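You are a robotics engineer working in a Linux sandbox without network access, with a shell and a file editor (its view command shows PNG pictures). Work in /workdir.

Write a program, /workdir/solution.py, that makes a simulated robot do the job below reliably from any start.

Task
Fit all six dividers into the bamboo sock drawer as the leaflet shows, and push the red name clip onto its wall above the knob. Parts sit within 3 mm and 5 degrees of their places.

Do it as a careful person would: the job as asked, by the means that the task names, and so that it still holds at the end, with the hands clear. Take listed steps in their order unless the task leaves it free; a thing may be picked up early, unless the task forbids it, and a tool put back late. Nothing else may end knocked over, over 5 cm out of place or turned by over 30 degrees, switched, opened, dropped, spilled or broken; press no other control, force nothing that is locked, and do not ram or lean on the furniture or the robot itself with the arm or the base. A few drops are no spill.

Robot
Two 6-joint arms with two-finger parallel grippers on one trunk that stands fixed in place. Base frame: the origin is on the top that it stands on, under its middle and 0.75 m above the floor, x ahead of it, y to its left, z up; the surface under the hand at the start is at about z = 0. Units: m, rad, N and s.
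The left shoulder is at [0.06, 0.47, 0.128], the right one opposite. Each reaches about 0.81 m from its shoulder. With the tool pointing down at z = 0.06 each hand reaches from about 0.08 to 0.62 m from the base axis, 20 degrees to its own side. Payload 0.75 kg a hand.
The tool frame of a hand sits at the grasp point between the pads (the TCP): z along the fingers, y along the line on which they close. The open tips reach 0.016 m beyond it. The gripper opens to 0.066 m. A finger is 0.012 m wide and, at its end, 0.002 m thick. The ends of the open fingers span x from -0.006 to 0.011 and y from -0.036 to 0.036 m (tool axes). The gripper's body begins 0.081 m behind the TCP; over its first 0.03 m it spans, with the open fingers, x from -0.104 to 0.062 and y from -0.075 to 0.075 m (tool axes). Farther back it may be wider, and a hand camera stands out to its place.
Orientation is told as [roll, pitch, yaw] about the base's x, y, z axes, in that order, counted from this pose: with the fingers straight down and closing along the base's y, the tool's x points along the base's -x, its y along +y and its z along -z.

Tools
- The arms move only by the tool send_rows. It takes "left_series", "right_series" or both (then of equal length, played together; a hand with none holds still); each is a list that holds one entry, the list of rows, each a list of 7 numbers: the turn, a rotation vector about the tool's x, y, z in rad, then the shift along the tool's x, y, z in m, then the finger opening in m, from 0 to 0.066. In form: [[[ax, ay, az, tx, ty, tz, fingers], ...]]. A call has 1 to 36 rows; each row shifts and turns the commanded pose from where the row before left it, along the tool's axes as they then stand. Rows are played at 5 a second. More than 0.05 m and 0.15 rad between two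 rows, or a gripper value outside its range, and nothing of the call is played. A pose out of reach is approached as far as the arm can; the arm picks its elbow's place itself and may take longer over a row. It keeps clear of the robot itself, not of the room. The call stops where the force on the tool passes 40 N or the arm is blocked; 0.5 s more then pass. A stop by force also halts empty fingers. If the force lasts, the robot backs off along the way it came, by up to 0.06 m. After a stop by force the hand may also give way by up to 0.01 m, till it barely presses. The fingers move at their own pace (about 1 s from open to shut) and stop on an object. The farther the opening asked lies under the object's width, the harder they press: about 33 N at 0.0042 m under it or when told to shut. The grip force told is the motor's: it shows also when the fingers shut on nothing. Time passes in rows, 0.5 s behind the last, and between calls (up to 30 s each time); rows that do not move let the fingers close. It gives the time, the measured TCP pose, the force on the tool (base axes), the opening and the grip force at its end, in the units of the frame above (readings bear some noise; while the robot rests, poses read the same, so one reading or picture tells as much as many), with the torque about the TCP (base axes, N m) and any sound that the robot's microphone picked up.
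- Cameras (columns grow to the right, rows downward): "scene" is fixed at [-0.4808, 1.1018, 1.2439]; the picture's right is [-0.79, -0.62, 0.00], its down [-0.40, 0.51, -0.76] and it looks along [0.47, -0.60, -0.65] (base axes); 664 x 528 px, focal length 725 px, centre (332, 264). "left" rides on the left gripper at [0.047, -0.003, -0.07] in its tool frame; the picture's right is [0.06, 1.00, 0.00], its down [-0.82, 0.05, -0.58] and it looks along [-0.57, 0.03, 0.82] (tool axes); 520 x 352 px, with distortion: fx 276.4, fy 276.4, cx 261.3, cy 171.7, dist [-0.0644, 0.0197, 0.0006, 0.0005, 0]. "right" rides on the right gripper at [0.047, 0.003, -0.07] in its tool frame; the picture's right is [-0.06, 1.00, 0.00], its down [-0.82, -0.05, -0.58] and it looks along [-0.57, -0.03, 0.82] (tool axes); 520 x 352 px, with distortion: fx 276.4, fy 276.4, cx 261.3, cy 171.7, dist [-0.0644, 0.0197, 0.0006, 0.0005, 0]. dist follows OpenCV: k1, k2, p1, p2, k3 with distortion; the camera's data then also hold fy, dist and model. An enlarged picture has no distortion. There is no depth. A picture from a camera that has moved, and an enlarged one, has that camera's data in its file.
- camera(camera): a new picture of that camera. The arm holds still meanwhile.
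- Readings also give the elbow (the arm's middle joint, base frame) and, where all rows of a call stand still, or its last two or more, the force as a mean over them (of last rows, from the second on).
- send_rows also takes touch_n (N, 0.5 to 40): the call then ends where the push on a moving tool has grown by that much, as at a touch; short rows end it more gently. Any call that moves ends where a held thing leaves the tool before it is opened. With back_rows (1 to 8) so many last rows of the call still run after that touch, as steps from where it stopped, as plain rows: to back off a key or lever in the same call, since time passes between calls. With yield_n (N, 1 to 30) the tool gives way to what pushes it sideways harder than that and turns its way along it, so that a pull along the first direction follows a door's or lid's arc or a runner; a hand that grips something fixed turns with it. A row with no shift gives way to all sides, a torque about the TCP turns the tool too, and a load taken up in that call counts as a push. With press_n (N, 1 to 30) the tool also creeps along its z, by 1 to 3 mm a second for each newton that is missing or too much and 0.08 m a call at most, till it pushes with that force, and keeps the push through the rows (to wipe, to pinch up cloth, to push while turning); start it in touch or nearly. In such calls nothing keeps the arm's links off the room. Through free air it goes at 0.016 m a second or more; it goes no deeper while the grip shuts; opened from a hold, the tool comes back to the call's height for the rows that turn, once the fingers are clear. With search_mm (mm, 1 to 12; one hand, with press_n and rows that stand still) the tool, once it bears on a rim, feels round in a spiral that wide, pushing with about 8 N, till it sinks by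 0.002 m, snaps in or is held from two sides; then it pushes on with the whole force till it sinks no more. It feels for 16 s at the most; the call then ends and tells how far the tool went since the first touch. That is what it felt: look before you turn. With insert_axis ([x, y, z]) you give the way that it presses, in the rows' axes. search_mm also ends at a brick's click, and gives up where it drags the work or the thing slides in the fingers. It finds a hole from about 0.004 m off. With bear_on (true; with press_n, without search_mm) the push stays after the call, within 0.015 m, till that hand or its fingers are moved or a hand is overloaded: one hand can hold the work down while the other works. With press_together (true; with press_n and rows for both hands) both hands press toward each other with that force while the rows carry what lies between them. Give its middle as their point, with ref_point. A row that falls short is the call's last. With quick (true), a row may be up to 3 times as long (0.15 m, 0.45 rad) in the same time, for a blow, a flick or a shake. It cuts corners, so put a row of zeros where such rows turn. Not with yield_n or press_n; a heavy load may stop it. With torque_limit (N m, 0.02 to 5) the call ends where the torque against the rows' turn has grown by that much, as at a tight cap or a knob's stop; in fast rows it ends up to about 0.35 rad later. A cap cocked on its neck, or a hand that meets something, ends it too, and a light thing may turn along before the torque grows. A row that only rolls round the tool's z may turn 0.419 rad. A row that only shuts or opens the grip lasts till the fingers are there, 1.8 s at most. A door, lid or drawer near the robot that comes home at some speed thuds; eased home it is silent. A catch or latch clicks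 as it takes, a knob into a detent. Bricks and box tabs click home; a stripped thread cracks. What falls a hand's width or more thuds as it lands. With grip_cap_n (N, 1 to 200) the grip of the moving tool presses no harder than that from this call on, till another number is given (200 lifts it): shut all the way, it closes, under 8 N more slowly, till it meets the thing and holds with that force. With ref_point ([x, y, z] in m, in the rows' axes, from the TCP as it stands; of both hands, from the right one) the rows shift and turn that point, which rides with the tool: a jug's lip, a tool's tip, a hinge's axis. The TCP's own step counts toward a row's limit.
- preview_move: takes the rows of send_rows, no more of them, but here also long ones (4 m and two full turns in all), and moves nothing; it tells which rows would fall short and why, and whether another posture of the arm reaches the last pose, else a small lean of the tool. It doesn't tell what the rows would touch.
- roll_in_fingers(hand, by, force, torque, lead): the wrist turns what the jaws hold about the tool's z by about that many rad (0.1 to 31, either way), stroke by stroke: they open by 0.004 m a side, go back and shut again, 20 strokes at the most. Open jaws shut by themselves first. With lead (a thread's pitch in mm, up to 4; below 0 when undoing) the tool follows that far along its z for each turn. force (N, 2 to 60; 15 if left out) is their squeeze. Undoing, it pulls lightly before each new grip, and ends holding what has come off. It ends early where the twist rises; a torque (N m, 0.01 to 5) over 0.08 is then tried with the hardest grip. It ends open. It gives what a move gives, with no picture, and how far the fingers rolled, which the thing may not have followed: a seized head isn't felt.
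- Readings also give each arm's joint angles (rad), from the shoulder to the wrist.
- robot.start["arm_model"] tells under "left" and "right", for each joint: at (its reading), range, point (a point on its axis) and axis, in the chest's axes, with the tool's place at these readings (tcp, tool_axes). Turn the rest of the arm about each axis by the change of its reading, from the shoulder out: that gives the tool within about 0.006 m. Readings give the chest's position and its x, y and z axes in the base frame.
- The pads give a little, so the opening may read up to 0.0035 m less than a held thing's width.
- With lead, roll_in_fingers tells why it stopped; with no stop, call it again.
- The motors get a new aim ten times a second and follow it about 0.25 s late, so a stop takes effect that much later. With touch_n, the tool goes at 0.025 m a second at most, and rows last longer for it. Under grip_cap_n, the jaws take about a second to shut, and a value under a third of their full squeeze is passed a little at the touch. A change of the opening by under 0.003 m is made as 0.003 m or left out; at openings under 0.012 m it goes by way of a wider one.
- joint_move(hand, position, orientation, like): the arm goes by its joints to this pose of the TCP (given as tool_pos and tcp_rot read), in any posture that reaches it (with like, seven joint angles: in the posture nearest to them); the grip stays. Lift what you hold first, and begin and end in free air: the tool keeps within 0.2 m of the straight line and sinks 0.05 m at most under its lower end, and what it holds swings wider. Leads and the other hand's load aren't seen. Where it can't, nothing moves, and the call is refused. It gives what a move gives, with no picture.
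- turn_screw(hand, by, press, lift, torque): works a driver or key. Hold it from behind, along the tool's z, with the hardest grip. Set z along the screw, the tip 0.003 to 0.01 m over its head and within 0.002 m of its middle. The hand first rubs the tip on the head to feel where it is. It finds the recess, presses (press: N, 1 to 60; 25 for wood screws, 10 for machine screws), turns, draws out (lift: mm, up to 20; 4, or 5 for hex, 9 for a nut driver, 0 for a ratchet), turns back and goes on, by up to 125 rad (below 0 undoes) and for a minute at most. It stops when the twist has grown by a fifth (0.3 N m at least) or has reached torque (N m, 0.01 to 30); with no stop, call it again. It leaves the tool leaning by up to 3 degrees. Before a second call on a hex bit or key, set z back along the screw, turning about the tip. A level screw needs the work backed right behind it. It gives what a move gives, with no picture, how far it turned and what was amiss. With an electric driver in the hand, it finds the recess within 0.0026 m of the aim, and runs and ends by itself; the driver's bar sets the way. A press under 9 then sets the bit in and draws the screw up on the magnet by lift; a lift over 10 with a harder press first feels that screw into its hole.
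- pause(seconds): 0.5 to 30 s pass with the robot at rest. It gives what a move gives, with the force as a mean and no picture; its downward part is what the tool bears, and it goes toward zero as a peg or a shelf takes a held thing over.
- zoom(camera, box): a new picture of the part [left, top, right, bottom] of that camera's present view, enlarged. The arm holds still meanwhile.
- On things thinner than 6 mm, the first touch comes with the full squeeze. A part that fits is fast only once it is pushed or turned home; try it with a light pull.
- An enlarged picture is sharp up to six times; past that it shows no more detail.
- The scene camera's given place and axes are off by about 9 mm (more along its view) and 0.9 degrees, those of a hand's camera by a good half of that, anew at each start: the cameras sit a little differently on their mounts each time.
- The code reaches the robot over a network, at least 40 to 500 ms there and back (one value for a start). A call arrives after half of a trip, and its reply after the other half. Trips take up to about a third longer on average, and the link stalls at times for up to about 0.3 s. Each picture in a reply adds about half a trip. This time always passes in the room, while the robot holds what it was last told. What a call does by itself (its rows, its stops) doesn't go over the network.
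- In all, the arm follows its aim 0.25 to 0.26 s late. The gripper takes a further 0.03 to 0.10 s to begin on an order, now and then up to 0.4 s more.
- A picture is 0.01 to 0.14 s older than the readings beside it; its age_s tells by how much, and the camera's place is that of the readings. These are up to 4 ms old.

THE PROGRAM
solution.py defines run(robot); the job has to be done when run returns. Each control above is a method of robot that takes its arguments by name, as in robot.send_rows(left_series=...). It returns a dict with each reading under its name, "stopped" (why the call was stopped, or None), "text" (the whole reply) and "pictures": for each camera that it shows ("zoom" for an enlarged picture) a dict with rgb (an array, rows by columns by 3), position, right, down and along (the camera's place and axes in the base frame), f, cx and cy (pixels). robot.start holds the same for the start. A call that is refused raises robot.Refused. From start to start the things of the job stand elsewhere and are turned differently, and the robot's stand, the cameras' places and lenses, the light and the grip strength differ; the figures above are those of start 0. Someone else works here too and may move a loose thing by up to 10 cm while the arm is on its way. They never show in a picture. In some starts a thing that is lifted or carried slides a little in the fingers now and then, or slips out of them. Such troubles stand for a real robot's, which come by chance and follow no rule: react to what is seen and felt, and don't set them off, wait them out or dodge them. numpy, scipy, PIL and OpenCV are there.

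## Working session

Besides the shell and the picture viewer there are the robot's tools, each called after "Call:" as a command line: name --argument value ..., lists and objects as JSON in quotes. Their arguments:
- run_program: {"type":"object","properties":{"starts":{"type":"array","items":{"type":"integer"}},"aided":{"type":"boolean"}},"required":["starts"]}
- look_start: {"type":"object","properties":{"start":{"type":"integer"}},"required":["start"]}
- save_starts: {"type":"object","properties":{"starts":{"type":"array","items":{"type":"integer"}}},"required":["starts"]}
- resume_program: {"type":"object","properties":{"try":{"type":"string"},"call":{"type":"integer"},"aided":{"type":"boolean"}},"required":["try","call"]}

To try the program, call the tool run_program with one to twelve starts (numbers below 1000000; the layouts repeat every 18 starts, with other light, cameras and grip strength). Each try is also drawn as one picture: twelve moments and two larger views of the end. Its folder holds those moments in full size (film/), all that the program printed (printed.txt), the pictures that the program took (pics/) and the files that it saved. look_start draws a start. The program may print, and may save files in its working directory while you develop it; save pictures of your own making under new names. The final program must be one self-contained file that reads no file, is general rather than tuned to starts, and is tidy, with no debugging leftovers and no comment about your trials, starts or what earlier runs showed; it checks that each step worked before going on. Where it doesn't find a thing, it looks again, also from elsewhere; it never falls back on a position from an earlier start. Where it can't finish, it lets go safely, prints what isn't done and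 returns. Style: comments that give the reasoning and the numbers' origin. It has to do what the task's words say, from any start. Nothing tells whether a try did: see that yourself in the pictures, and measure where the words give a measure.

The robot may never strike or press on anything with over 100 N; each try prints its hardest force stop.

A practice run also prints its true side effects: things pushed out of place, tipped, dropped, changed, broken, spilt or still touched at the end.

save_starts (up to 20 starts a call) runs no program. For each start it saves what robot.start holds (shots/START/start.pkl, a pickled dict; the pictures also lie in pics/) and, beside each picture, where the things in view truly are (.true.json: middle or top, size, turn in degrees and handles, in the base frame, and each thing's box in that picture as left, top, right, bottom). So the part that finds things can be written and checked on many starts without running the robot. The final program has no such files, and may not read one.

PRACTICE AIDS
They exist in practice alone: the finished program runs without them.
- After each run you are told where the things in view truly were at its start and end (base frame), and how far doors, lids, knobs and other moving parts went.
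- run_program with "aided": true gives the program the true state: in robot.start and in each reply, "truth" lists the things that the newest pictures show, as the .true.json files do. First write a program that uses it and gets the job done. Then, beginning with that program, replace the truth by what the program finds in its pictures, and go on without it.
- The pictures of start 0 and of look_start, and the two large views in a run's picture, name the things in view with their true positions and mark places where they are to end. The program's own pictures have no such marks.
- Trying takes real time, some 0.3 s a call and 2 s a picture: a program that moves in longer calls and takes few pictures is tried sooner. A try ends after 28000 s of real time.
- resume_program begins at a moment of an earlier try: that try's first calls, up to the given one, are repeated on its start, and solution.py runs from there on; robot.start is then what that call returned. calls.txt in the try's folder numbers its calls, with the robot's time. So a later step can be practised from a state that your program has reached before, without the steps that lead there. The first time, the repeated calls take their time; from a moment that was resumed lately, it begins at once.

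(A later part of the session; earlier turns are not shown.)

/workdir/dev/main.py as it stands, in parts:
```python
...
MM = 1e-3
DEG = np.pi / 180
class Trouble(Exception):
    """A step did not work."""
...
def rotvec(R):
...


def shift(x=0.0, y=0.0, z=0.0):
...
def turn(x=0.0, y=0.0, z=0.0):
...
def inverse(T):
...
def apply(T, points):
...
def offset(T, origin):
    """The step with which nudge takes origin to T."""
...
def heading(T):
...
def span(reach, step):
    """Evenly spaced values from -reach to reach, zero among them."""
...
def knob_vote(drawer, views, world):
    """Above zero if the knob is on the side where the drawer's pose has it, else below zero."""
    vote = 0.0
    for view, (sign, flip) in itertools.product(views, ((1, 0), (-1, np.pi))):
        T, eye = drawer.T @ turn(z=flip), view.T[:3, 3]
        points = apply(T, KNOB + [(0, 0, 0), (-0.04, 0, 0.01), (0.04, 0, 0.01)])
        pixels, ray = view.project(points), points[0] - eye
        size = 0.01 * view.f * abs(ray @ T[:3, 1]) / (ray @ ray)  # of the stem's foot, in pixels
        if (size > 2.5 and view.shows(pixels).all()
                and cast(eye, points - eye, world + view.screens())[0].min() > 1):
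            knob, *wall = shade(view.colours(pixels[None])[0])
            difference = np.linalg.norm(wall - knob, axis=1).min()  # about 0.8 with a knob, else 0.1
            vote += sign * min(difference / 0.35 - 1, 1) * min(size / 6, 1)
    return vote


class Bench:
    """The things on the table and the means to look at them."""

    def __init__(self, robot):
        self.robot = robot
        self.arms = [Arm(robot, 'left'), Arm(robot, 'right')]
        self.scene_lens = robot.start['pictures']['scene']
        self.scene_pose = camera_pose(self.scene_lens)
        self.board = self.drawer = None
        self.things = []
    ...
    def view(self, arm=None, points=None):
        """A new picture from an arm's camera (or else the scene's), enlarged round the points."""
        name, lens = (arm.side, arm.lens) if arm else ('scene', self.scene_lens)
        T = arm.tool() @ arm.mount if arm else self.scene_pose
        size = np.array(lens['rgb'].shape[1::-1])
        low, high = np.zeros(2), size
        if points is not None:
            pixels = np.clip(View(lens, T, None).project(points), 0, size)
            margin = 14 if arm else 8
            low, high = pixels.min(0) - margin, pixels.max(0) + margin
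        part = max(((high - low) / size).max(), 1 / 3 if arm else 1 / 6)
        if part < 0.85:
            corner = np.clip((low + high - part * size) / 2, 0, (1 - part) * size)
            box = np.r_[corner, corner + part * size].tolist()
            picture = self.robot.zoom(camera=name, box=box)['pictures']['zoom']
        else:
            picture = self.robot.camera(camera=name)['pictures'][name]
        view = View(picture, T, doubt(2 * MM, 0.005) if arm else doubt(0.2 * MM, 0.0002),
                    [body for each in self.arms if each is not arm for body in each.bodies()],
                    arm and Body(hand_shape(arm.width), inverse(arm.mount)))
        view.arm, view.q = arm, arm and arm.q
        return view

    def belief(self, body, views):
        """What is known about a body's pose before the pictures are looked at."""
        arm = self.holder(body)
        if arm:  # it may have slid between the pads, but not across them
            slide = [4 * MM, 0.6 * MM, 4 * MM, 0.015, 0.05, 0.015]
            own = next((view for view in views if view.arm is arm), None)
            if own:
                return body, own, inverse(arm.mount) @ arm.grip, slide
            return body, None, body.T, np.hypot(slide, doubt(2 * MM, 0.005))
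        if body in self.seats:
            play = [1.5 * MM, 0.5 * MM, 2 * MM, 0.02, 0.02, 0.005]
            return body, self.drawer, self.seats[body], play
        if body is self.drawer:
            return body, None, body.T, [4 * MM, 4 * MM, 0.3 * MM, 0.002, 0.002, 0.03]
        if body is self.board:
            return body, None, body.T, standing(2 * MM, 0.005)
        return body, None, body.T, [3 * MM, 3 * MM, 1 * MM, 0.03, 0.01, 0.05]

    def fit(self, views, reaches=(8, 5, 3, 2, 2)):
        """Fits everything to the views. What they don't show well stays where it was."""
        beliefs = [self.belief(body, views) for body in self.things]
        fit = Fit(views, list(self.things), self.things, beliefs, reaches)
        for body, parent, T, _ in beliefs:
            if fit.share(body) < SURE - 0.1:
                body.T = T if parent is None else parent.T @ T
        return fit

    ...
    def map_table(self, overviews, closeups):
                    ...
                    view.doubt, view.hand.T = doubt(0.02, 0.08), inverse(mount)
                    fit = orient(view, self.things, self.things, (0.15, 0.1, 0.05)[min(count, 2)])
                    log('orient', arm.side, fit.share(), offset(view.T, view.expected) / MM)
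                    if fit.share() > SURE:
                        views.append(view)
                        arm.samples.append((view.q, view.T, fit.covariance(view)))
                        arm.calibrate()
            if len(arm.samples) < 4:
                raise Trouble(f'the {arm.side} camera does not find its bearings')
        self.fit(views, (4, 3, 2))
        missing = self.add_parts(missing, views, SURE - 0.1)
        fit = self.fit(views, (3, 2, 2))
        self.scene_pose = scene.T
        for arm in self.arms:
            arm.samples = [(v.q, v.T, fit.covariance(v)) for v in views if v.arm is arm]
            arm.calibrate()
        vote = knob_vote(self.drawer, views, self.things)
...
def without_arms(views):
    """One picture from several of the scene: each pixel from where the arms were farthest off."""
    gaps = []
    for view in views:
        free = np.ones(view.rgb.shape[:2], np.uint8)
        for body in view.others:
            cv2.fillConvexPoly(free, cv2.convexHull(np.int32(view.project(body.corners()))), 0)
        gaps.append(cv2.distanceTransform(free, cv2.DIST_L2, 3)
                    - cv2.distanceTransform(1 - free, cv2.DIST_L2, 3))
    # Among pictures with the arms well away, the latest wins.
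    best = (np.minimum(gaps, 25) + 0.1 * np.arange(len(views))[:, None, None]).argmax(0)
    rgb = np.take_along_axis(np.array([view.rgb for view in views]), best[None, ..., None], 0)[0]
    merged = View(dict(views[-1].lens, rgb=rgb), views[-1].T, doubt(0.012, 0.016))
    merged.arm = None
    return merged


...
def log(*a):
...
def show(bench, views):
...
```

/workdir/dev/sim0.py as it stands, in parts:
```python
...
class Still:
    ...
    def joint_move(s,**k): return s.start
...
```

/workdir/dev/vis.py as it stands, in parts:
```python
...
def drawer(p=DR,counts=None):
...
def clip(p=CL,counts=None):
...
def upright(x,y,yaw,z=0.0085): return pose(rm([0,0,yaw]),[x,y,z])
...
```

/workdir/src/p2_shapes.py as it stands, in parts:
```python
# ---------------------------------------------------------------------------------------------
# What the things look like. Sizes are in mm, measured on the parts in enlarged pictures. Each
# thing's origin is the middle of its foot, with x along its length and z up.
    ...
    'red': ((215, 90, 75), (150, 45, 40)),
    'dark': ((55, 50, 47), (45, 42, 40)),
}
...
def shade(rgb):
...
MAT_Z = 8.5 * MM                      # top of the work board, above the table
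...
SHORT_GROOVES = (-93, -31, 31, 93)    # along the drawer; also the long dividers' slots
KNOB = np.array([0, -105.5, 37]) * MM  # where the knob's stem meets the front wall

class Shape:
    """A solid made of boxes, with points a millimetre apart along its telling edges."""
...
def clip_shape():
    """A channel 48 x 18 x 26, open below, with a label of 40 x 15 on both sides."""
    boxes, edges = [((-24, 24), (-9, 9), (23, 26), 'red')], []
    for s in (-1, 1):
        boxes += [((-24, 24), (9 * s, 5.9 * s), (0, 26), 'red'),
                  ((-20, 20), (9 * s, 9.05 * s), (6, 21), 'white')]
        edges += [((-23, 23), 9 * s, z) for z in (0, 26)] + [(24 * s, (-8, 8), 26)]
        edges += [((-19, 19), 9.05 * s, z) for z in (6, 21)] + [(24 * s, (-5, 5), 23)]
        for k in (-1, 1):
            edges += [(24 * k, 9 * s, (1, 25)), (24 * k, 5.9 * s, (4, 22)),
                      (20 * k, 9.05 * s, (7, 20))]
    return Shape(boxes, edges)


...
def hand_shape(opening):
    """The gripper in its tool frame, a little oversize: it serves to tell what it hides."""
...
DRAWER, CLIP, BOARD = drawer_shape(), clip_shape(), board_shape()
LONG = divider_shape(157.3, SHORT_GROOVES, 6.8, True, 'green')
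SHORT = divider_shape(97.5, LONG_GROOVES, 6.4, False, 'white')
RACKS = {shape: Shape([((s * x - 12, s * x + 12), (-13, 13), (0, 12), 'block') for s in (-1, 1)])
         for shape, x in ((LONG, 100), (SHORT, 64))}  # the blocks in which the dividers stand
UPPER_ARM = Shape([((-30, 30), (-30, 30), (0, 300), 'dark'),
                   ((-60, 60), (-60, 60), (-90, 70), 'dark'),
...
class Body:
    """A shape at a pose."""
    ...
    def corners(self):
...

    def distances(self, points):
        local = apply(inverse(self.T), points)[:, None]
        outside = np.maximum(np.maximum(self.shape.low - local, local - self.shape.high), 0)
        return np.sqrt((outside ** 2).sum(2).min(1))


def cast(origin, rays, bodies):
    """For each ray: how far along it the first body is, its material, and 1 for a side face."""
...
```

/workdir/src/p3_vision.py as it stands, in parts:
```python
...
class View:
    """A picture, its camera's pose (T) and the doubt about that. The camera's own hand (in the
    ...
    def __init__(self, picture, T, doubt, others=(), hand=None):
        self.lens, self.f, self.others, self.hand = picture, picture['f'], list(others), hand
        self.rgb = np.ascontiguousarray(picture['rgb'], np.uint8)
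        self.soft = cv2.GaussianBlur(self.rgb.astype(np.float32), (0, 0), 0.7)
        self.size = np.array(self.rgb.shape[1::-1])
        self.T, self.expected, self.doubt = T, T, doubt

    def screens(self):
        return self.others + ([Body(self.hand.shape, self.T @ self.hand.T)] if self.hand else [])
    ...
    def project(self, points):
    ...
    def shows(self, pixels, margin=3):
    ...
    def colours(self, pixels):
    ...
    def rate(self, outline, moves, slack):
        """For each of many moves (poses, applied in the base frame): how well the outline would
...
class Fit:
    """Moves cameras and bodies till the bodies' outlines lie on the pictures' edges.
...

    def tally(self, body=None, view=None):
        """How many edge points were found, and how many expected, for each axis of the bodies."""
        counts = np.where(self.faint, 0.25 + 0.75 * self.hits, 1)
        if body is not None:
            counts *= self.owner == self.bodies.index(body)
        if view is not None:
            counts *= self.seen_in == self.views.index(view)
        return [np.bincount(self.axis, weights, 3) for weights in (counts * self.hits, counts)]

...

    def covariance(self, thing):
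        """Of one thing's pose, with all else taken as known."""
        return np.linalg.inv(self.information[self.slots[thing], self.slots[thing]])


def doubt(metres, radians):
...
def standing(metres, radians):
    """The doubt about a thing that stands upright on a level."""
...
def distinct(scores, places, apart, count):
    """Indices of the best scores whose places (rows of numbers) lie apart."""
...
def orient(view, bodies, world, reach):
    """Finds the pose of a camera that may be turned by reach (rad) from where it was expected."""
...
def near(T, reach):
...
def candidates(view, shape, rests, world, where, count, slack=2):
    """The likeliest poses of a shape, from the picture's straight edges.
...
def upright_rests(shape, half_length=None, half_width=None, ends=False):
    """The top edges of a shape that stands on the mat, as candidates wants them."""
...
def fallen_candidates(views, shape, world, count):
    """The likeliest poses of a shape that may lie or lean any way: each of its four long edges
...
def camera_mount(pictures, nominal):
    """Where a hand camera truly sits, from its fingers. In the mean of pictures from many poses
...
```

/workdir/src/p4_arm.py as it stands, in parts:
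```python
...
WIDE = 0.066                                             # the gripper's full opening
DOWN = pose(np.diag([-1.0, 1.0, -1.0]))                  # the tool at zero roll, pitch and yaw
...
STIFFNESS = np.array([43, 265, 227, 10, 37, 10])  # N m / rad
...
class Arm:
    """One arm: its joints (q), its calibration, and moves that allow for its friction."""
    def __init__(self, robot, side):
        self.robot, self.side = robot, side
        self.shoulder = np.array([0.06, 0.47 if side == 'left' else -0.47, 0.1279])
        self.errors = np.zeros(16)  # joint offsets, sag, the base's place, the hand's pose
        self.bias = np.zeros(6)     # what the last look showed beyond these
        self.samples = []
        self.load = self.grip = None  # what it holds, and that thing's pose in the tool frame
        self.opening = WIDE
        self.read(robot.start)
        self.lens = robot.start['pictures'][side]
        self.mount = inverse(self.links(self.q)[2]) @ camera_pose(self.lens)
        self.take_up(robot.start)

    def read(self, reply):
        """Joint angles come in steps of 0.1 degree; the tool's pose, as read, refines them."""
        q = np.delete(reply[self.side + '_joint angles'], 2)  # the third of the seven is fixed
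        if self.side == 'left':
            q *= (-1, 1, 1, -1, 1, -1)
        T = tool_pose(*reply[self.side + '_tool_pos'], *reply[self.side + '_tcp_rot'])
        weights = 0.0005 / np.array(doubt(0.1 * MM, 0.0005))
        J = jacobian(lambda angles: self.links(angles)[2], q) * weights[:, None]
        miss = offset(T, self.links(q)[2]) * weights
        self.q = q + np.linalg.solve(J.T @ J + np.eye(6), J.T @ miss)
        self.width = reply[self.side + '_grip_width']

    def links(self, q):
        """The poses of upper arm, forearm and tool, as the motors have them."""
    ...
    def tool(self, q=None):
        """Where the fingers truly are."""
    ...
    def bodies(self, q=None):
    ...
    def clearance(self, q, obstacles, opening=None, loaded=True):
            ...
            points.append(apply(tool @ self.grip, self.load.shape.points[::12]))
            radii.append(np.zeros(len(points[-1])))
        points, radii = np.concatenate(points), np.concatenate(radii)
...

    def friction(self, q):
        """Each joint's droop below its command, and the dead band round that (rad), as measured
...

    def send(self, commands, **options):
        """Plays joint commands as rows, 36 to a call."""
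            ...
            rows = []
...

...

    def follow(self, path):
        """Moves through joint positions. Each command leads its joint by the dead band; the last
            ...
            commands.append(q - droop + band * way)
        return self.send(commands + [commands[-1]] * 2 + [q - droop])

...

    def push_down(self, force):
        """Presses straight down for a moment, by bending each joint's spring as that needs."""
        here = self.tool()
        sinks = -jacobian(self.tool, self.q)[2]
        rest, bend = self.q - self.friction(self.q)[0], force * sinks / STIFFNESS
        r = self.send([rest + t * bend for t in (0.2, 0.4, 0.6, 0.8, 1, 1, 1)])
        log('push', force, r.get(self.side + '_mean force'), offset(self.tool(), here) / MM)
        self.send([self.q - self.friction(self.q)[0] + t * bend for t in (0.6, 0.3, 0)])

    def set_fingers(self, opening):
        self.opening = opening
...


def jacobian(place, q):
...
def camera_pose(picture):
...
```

```bash
cd /workdir && cp -r src src_v13 && python - <<'EOF'
import re
def sub(path, old, new, n=1):
    s=open(path).read()
    assert s.count(old)>=1, (path, old)
    open(path,'w').write(s.replace(old,new) if n==0 else s.replace(old,new,n))
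p='src/p2_shapes.py'
sub(p,"""    'dark': ((55""","""    'hollow': ((120, 40, 35), (85, 25, 22)),
    'dark': ((55""")
sub(p,'''    boxes, edges = [((-24, 24), (-9, 9), (23, 26), 'red')], []
    for s in (-1, 1):
        boxes += [((-24, 24), (9 * s, 5.9 * s), (0, 26), 'red'),
                  ((-20, 20), (9 * s, 9.05 * s), (6, 21), 'white')]
        edges += [((-23, 23), 9 * s, z) for z in (0, 26)] + [(24 * s, (-8, 8), 26)]
''','''    boxes, edges = [((-24, 24), (-9, 9), (23, 26), 'red')], []
    for s in (-1, 1):
        boxes += [((-24, 24), (9 * s, 5.9 * s), (0, 26), 'red'),
                  ((-20, 20), (9 * s, 9.05 * s), (6, 21), 'white'),
                  ((-23.9, 23.9), (5.9 * s, 5.85 * s), (0.1, 23), 'hollow'),
                  ((-23.9, 23.9), (5.9 * s, 0), (22.95, 23), 'hollow')]
        edges += [((-23, 23), 9 * s, z) for z in (0, 26)]
        edges += [((-23, 23), 5.9 * s, 0), (24 * s, (-8, 8), 26)]
''')
sub(p,'''KNOB = np.array([0, -105.5, 37]) * MM  # where the knob's stem meets the front wall''','''STEM = np.array([0, -105.5, 37]) * MM  # where the knob's stem meets the front wall''')
sub(p,'''UPPER_ARM = Shape(''','''KNOB = Shape([((-15, 15), (-126, -105), (22, 52), 'bamboo')])
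UPPER_ARM = Shape(''')
sub(p,'''    def distances(self, points):''','''    def upright(self):
        return self.T[2, 2] > 0.99 and abs(self.T[2, 3] - MAT_Z) < 4 * MM

    def level(self):
        """Its pose if it stands exactly upright on the mat."""
        return shift(*self.T[:2, 3], MAT_Z) @ turn(z=heading(self.T))

    def distances(self, points):''')
p='src/p3_vision.py'
s=open(p).read()
a=s.index('    def tally(self'); b=s.index('    def covariance(self')
s=s[:a]+'''    def tally(self, bodies, view=None):
        """How many edge points were found, and how many expected, for each axis of the bodies."""
        counts = np.where(self.faint, 0.25 + 0.75 * self.hits, 1)
        if bodies:
            counts *= np.isin(self.owner, [self.bodies.index(body) for body in bodies])
        if view:
            counts *= self.seen_in == self.views.index(view)
        return [np.bincount(self.axis, weights, 3) for weights in (counts * self.hits, counts)]

    def share(self, *bodies, view=None):
        """The share of the expected edges that were found: over 0.7 if right, under 0.55 if not.

        The root lets short edges count, and a few points alone can't reach a high share.
        """
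        found, expected = self.tally(bodies, view)
        return (found / np.maximum(np.sqrt(expected), 1)).sum() / max(np.sqrt(expected).sum(), 9)

    def evidence(self):
        """To rank rival poses: a pose gains nothing by having most of its edges hidden."""
        return (self.share() - 0.45) * np.sqrt(self.tally(())[1]).sum()

'''+s[b:]
open(p,'w').write(s)

p='src/p4_arm.py'
sub(p,'''        self.opening = WIDE
        self.read(robot.start)
        self.lens = robot.start['pictures'][side]
        self.mount = inverse(self.links(self.q)[2]) @ camera_pose(self.lens)
        self.take_up(robot.start)
''','''        self.opening = self.width = WIDE  # of the fingers, as told and as read
        self.read(robot.start)
        self.aim = self.links(self.q)[2]
        self.lens = robot.start['pictures'][side]
        self.mount = inverse(self.aim) @ camera_pose(self.lens)
''')
sub(p,'''        self.width = reply[self.side + '_grip_width']
''','''        before, self.width = self.width, reply[self.side + '_grip_width']
        if self.width < max(before - 2.5 * MM, 1.2 * MM):  # the fingers have shut on nothing
            self.load = None
        if self.load:
            self.load.T = self.tool() @ self.grip
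''')
sub(p,'''            radii.append(np.zeros(len(points[-1])))''','''            radii.append(np.full(len(points[-1]), 0.01))  # it may slide in the fingers''')
s=open(p).read()
a=s.index('    def send(self'); b=s.index('    def follow(self')
s=s[:a]+'''    def send(self, commands):
        """Plays joint commands as rows, 36 to a call."""
        for first in range(0, len(commands), 36):
            aims = [self.links(command)[2] for command in commands[first:first + 36]]
            steps = [inverse(a) @ b for a, b in zip([self.aim] + aims, aims)]
            rows = [np.r_[rotvec(T[:3, :3]), T[:3, 3], self.opening].tolist() for T in steps]
            reply, load = self.robot.send_rows(**{self.side + '_series': [rows]}), self.load
            self.read(reply)
            self.aim = self.links(self.q)[2] if reply['stopped'] else aims[-1]
            if self.load is not load:
                raise Trouble(f'it slipped out of the {self.side} hand')
            if reply['stopped']:
                raise Trouble(reply['stopped'])

    def take_up(self):
        """Rows count from the commanded pose (aim), which no reading tells. At the start and
        after a stop, a joint move to the spot sets it."""
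        reply = self.robot.pause(seconds=0.5)
        self.read(reply)
        aim = self.links(self.q - self.friction(self.q)[0])[2]
        angles = Rotation.from_matrix((aim @ DOWN)[:3, :3]).as_euler('xyz')
        self.read(self.robot.joint_move(hand=self.side, position=aim[:3, 3].tolist(),
                                        orientation=angles.tolist(),
                                        like=list(map(float, reply[self.side + '_joint angles']))))
        self.aim = aim

'''+s[b:]
s=s.replace("        return self.send(commands + [commands[-1]] * 2 + [q - droop])","        self.send(commands + [commands[-1]] * 2 + [q - droop])")
a=s.index('    def push_down(self'); b=s.index('    def set_fingers(self')
s=s[:a]+'''    def push_down(self, force):
        """Presses straight down for a moment, by bending each joint's spring as that needs."""
        bend = -force * jacobian(self.tool, self.q)[2] / STIFFNESS
        for shares in ((0.2, 0.4, 0.6, 0.8, 1, 1, 1), (0.6, 0.3, 0)):
            self.send([self.q - self.friction(self.q)[0] + share * bend for share in shares])

'''+s[b:]
open(p,'w').write(s)
EOF
cat > src/p5_bench.py <<'EOF'


# ---------------------------------------------------------------------------------------------
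# Keeping track of what is where
# ---------------------------------------------------------------------------------------------

# Shares of a thing's edges that are found: it may be there, it is there, no other pose is better.
LIKELY, SURE, PLAIN = 0.48, 0.58, 0.68
PARTS = [SHORT] * 4 + [LONG] * 2 + [CLIP]


def overlap(a, b):
    inside = a.shape.points[::5] * (0.98, 0.2, 0.9) + (0, 0, 3 * MM)
    return BOARD not in (a.shape, b.shape) and np.mean(b.distances(apply(a.T, inside)) < MM) > 0.04


def rolled(body, angle):
    """A body's pose once it is rolled about its length, through its middle."""
    middle = shift(z=body.shape.height / 2)
    return body.T @ middle @ turn(x=angle) @ inverse(middle)


def knob_vote(drawer, views, world):
    """Above zero if the knob is on the side where the drawer's pose has it, else below zero."""
    vote = 0.0
    for view, (sign, flip) in itertools.product(views, ((1, 0), (-1, np.pi))):
        T, eye = drawer.T @ turn(z=flip), view.T[:3, 3]
        points = apply(T, STEM + [(0, 0, 0), (-0.04, 0, 0.01), (0.04, 0, 0.01)])
        pixels, ray = view.project(points), points[0] - eye
        size = 0.01 * view.f * abs(ray @ T[:3, 1]) / (ray @ ray)  # of the stem's foot, in pixels
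        if (size > 2.5 and view.shows(pixels).all()
                and cast(eye, points - eye, world + view.screens())[0].min() > 1):
            knob, *wall = shade(view.colours(pixels[None])[0])
            unlike = np.linalg.norm(wall - knob, axis=1).min()  # about 0.8 with a knob, else 0.1
            vote += sign * min(unlike / 0.35 - 1, 1) * min(size / 6, 1)
    return vote


def without_arms(views):
    """One picture from several of the scene: each pixel from where the arms were farthest off."""
    gaps = []
    for view in views:
        free = np.ones(view.rgb.shape[:2], np.uint8)
        for body in view.others:
            cv2.fillConvexPoly(free, cv2.convexHull(np.int32(view.project(body.corners()))), 0)
        gaps.append(cv2.distanceTransform(free, cv2.DIST_L2, 3)
                    - cv2.distanceTransform(1 - free, cv2.DIST_L2, 3))
    # Among pictures with the arms well away, the latest wins.
    best = (np.minimum(gaps, 25) + 0.1 * np.arange(len(views))[:, None, None]).argmax(0)
    rgb = np.take_along_axis(np.array([view.rgb for view in views]), best[None, ..., None], 0)[0]
    return View(dict(views[-1].lens, rgb=rgb), views[-1].T, views[-1].doubt)


class Bench:
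    """The things on the table and the means to look at them."""

    def __init__(self, robot):
        self.robot = robot
        self.arms = [Arm(robot, 'left'), Arm(robot, 'right')]
        self.scene_lens = robot.start['pictures']['scene']
        self.scene_pose = camera_pose(self.scene_lens)
        self.board = self.drawer = None
        self.things = []
        self.seats = {}  # the fitted parts' places in the drawer
        self.knob_votes = 0.0

    def holder(self, body):
        return next((arm for arm in self.arms if arm.load is body), None)

    def loose(self):
        return [body for body in self.things if body.shape in PARTS and body not in self.seats]

    def front(self):
        """The turn from the drawer's axes to those in which the knob is on the -y side."""
        return turn(z=np.pi * (self.knob_votes < 0))

    def view(self, arm=None, points=None):
        """A new picture from an arm's camera (or else the scene's), enlarged round the points."""
        name, lens = (arm.side, arm.lens) if arm else ('scene', self.scene_lens)
        T = arm.tool() @ arm.mount if arm else self.scene_pose
        size = np.array(lens['rgb'].shape[1::-1])
        low, high = np.zeros(2), size
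        if points is not None:
            pixels = np.clip(View(lens, T, None).project(points), 0, size)
            margin = 14 if arm else 8
            low, high = pixels.min(0) - margin, pixels.max(0) + margin
        part = max(((high - low) / size).max(), 1 / 3 if arm else 1 / 6)
        if part < 0.85:
            corner = np.clip((low + high - part * size) / 2, 0, (1 - part) * size)
            box = np.r_[corner, corner + part * size].tolist()
            picture = self.robot.zoom(camera=name, box=box)['pictures']['zoom']
        else:
            picture = self.robot.camera(camera=name)['pictures'][name]
        view = View(picture, T, doubt(2 * MM, 0.005) if arm else doubt(0.2 * MM, 0.0002),
                    [body for each in self.arms if each is not arm for body in each.bodies()],
                    arm and Body(hand_shape(arm.width), inverse(arm.mount)))
        view.arm, view.q = arm, arm and arm.q
        return view

    def belief(self, body, views):
        """What is known about a body's pose before the pictures are looked at."""
        arm = self.holder(body)
        if arm:  # it may have slid between the pads, but not across them
            across = np.abs(arm.grip[1, :3]) > 0.7
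            slide = np.r_[np.where(across, 0.6, 4) * MM, np.where(across, 0.05, 0.015)]
            own = [view for view in views if view.arm is arm]
            if len(own) == 1:
                return body, own[0], inverse(arm.mount) @ arm.grip, slide
            return body, None, body.T, np.hypot(slide, doubt(2 * MM, 0.005))
        if body in self.seats:
            play = [1.5 * MM, 0.5 * MM, 2 * MM, 0.02, 0.02, 0.005]
            return body, self.drawer, self.seats[body], play
        if body.shape in (DRAWER, BOARD):
            return body, None, body.level(), standing(3 * MM, 0.02)
        if body.upright():
            return body, None, body.level(), [3 * MM, 3 * MM, 1 * MM, 0.03, 0.01, 0.05]
        return body, None, body.T, doubt(2 * MM, 0.04)

    def share(self, fit, body):
        """How well a body shows. What is fitted hides much of the drawer, and stands for it."""
        return fit.share(body, *(self.seats if body is self.drawer else ()))

    def fit(self, views, reaches=(8, 5, 3, 2, 2)):
        """Fits everything to the views. What they don't show well stays where it was."""
        beliefs = [self.belief(body, views) for body in self.things]
        fit = Fit(views, list(self.things), self.things, beliefs, reaches)
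        for body, parent, T, _ in beliefs:
            if self.share(fit, body) < LIKELY:
                body.T = T if parent is None else parent.T @ T
        return fit

    def search(self, shape, views, where=anywhere, unsure=(0.01, 0.01, MM, 0.02, 0.005, 0.1)):
        """The best match of a shape beside the known things, upright or else fallen, and its
        share. It takes several views to place a fallen part."""
        results = [(0.0, 0.0, None)]

        def best_after(poses, leeway):
            for T in poses:
                body = Body(shape, T)
                fit = Fit(views, [body], self.things + [body], [(body, None, T, leeway)],
                          (5, 3, 2, 2), cameras=False)
                if not any(overlap(body, other) for other in self.things):
                    results.append((fit.evidence(), fit.share(), body))
            return max(results, key=lambda result: result[0])[1:]

        if shape is BOARD:
            rests = upright_rests(shape, 0.428, 0.188, ends=True)
        else:
            rests = upright_rests(shape, ends=shape is DRAWER)
        for view in views:
            share, best = best_after(candidates(view, shape, rests, self.things, where, 4), unsure)
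            if share > PLAIN:
                return best, share
        if shape in PARTS and len(views) > 1:
            share, best = best_after(fallen_candidates(views, shape, self.things, 6), doubt(0.01, 0.2))
            if best:
                turns = (1, 2, 3) if shape is CLIP else (2,)
                share, best = best_after([rolled(best, k * np.pi / 2) for k in turns], doubt(0.01, 0.2))
        return best, share

    def refind(self, body, views):
        """Looks for a body that has slid by up to 2 cm, between the pads or on what it rests on."""
        arm, start = self.holder(body), body.T
        plane = arm.tool() @ turn(x=np.pi / 2) if arm else shift(*body.middle())
        angles = span(0.4 if arm else 0.2, min(3 * MM / body.shape.half_length, 0.04))
        steps = np.array(list(itertools.product(angles, span(0.02, 2 * MM), span(0.02, 2 * MM))))
        moves = np.repeat([turn(z=angle) for angle in angles], len(steps) // len(angles), axis=0)
        moves[:, :2, 3] = steps[:, 1:]
        moves = plane @ moves @ inverse(plane)
        outlines = [view.outline([body], self.things) for view in views]
        scores = sum(view.rate(outline, moves, slack=2) * len(outline.points) ** 0.5
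                     for view, outline in zip(views, outlines))
        results = []
        for move in [np.eye(4), *moves[distinct(scores, steps * (0.1, 1, 1), 5 * MM, 4)]]:
            self.put(body, move @ start)
            belief = (body, None, body.T, self.belief(body, [])[3])
            fit = Fit(views, [body], self.things, [belief], (5, 3, 2, 2), cameras=False)
            results.append((fit.share() + (0 if results else 0.06), body.T))  # if in doubt, stay
        share, T = max(results, key=lambda result: result[0])
        log('refind', [round(r[0], 2) for r in results], offset(T, start) / MM)
        self.put(body, T if share > LIKELY else start)
        self.note_grips(views)

    def put(self, body, T):
        """Gives a body a new pose; the fitted parts go with the drawer."""
        body.T = T
        if body is self.drawer:
            for part, seat in self.seats.items():
                part.T = T @ seat

    def note_grips(self, views):
        for view in views:
            if view.arm and view.arm.load:
                view.arm.grip = view.arm.mount @ inverse(view.T) @ view.arm.load.T

    def look(self, targets, arms, points=()):
        """Measures the targets with the scene camera and these arms'; the points are to be in the
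        pictures too."""
        points = np.vstack([*points, *(body.corners() for body in targets if body.shape in PARTS)])
        views = [self.view(arm, np.r_[points + 0.025, points - 0.025]) for arm in [None, *arms]]
        before = [(body, body.T) for body in self.things]
        fit = self.fit(views)
        log('look', [round(self.share(fit, b), 2) for b in targets], [round(fit.share(view=v), 2) for v in views])
        doubtful = [body for body in targets if self.share(fit, body) < PLAIN]
        if doubtful:
            for body, T in before:
                body.T = T
            resting = [body for body in self.things if not self.holder(body)]
            for view in views:
                view.T = view.expected
                if view.arm and orient(view, resting, self.things, 0.02).share() < SURE:
                    view.T = view.expected
            for body in doubtful:
                self.refind(body, views)
            fit = self.fit(views, (5, 3, 2, 2))
            log('again', [round(self.share(fit, b), 2) for b in targets], [round(fit.share(view=v), 2) for v in views])
        show(self, views)
        for body in targets:  # that a held part is there, the fingers tell as well
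            if self.share(fit, body) < (LIKELY if self.holder(body) else (LIKELY + SURE) / 2):
                raise Trouble(f'the {NAMES[body.shape]} is not where it should be')
        self.note_grips(views)
        self.knob_votes += knob_vote(self.drawer, views, self.things)
        for arm, view in zip(arms, views[1:]):
            arm.bias = np.zeros(6)
            arm.bias = offset(view.T @ inverse(arm.mount), arm.tool())
            log('  bias', arm.side, arm.bias / MM)
            if fit.share(view=view) > SURE:
                arm.samples = [s for s in arm.samples if np.abs(s[0] - arm.q).max() > 0.15]
                arm.samples.append((arm.q, view.T, fit.covariance(view)))

    def map_table(self, scene, closeups):
        """Finds board and drawer, and calibrates all cameras and both arms on them."""
        self.things, scene.doubt = [], doubt(0.012, 0.016)
        for shape in (DRAWER, BOARD):  # that these lie level tells the camera's height and tilt
            where = near(self.things[0].T, 0.25) if self.things else anywhere
            body, share = self.search(shape, [scene], where, doubt(0.02, 0.02))
            if share < LIKELY:
                raise Trouble(f'the {NAMES[shape]} is not to be seen')
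            self.things.append(body)
            level = [(thing, None, thing.level(), standing(0.1, 1)) for thing in self.things]
            Fit([scene], self.things, self.things, level, (3, 3, 2))
        self.add_parts([scene], PLAIN)
        views = [scene]
        for arm in self.arms:
            views += self.calibrate(arm, [view for view in closeups if view.arm is arm])
        fit = self.fit(views, (4, 3, 2, 2))
        for view in views:
            view.expected = view.T
        for arm in self.arms:
            arm.samples = [(v.q, v.T, fit.covariance(v)) for v in views if v.arm is arm]
            arm.calibrate()
        self.scene_pose, (self.drawer, self.board) = scene.T, self.things[:2]
        return views

    def calibrate(self, arm, views):
        """Places an arm's views one by one, each narrowing the search for the next."""
        share, arm.mount = camera_mount([view.lens for view in views], arm.mount)
        log('mount', arm.side, share)
        arm.samples, placed = [], []
        for view in views * 2:  # what can't be placed at first gets a second chance
            if view not in placed:
                view.T = view.expected = arm.tool(view.q) @ arm.mount
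                view.doubt, view.hand.T = doubt(0.02, 0.08), inverse(arm.mount)
                fit = orient(view, self.things, self.things, (0.15, 0.1, 0.05)[min(len(placed), 2)])
                log('orient', arm.side, fit.share(), offset(view.T, view.expected) / MM)
                if fit.share() > SURE:
                    placed.append(view)
                    arm.samples.append((view.q, view.T, fit.covariance(view)))
                    arm.calibrate()
        if len(placed) < 4:
            raise Trouble(f'the {arm.side} camera does not find its bearings')
        return placed

    def take_stock(self, views):
        """Forgets what no longer shows where it was, and looks for all that is missing."""
        fit = self.fit(views, (5, 3, 2, 2))
        log('stock', [round(self.share(fit, b), 2) for b in self.things])
        for part in self.loose():
            if not self.holder(part) and (fit.share(part) < SURE or not part.upright()):
                self.things.remove(part)
        if self.share(fit, self.drawer) < SURE:
            things, self.things = self.things, [self.board] + self.loose()
            body, share = self.search(DRAWER, views, near(self.drawer.T, 0.15))
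            self.things = things
            if share > max(LIKELY, fit.share(self.drawer)):
                turned = body.T[:3, 0] @ self.drawer.T[:3, 0] < 0
                self.put(self.drawer, body.level() @ turn(z=np.pi * turned))
        self.add_parts(views, LIKELY)
        self.knob_votes += knob_vote(self.drawer, views, self.things)
        log('knob', self.knob_votes)
        show(self, views)

    def add_parts(self, views, least):
        for shape in (SHORT, LONG, CLIP):
            while sum(body.shape is shape for body in self.things) < PARTS.count(shape):
                body, share = self.search(shape, views)
                log('add', NAMES[shape], share, body and body.middle() / MM, body and rotvec(body.T[:3, :3]) / DEG)
                if share < least:
                    break
                self.things.append(body)
EOF
python - <<'EOF'
def sub(path, old, new):
    s=open(path).read(); assert old in s, old
    open(path,'w').write(s.replace(old,new,1))
sub('/workdir/src/p2_shapes.py','RACKS = {','''NAMES = {BOARD: 'board', DRAWER: 'drawer', LONG: 'long divider', SHORT: 'short divider',
         CLIP: 'name clip'}
RACKS = {''')
sub('/workdir/src/p3_vision.py','''        self.T, self.expected, self.doubt = T, T, doubt
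''','''        self.T, self.expected, self.doubt = T, T, doubt
        self.arm = self.q = None  # the arm that carries the camera, and its joints
''')
EOF
```

```text
(no output)
```

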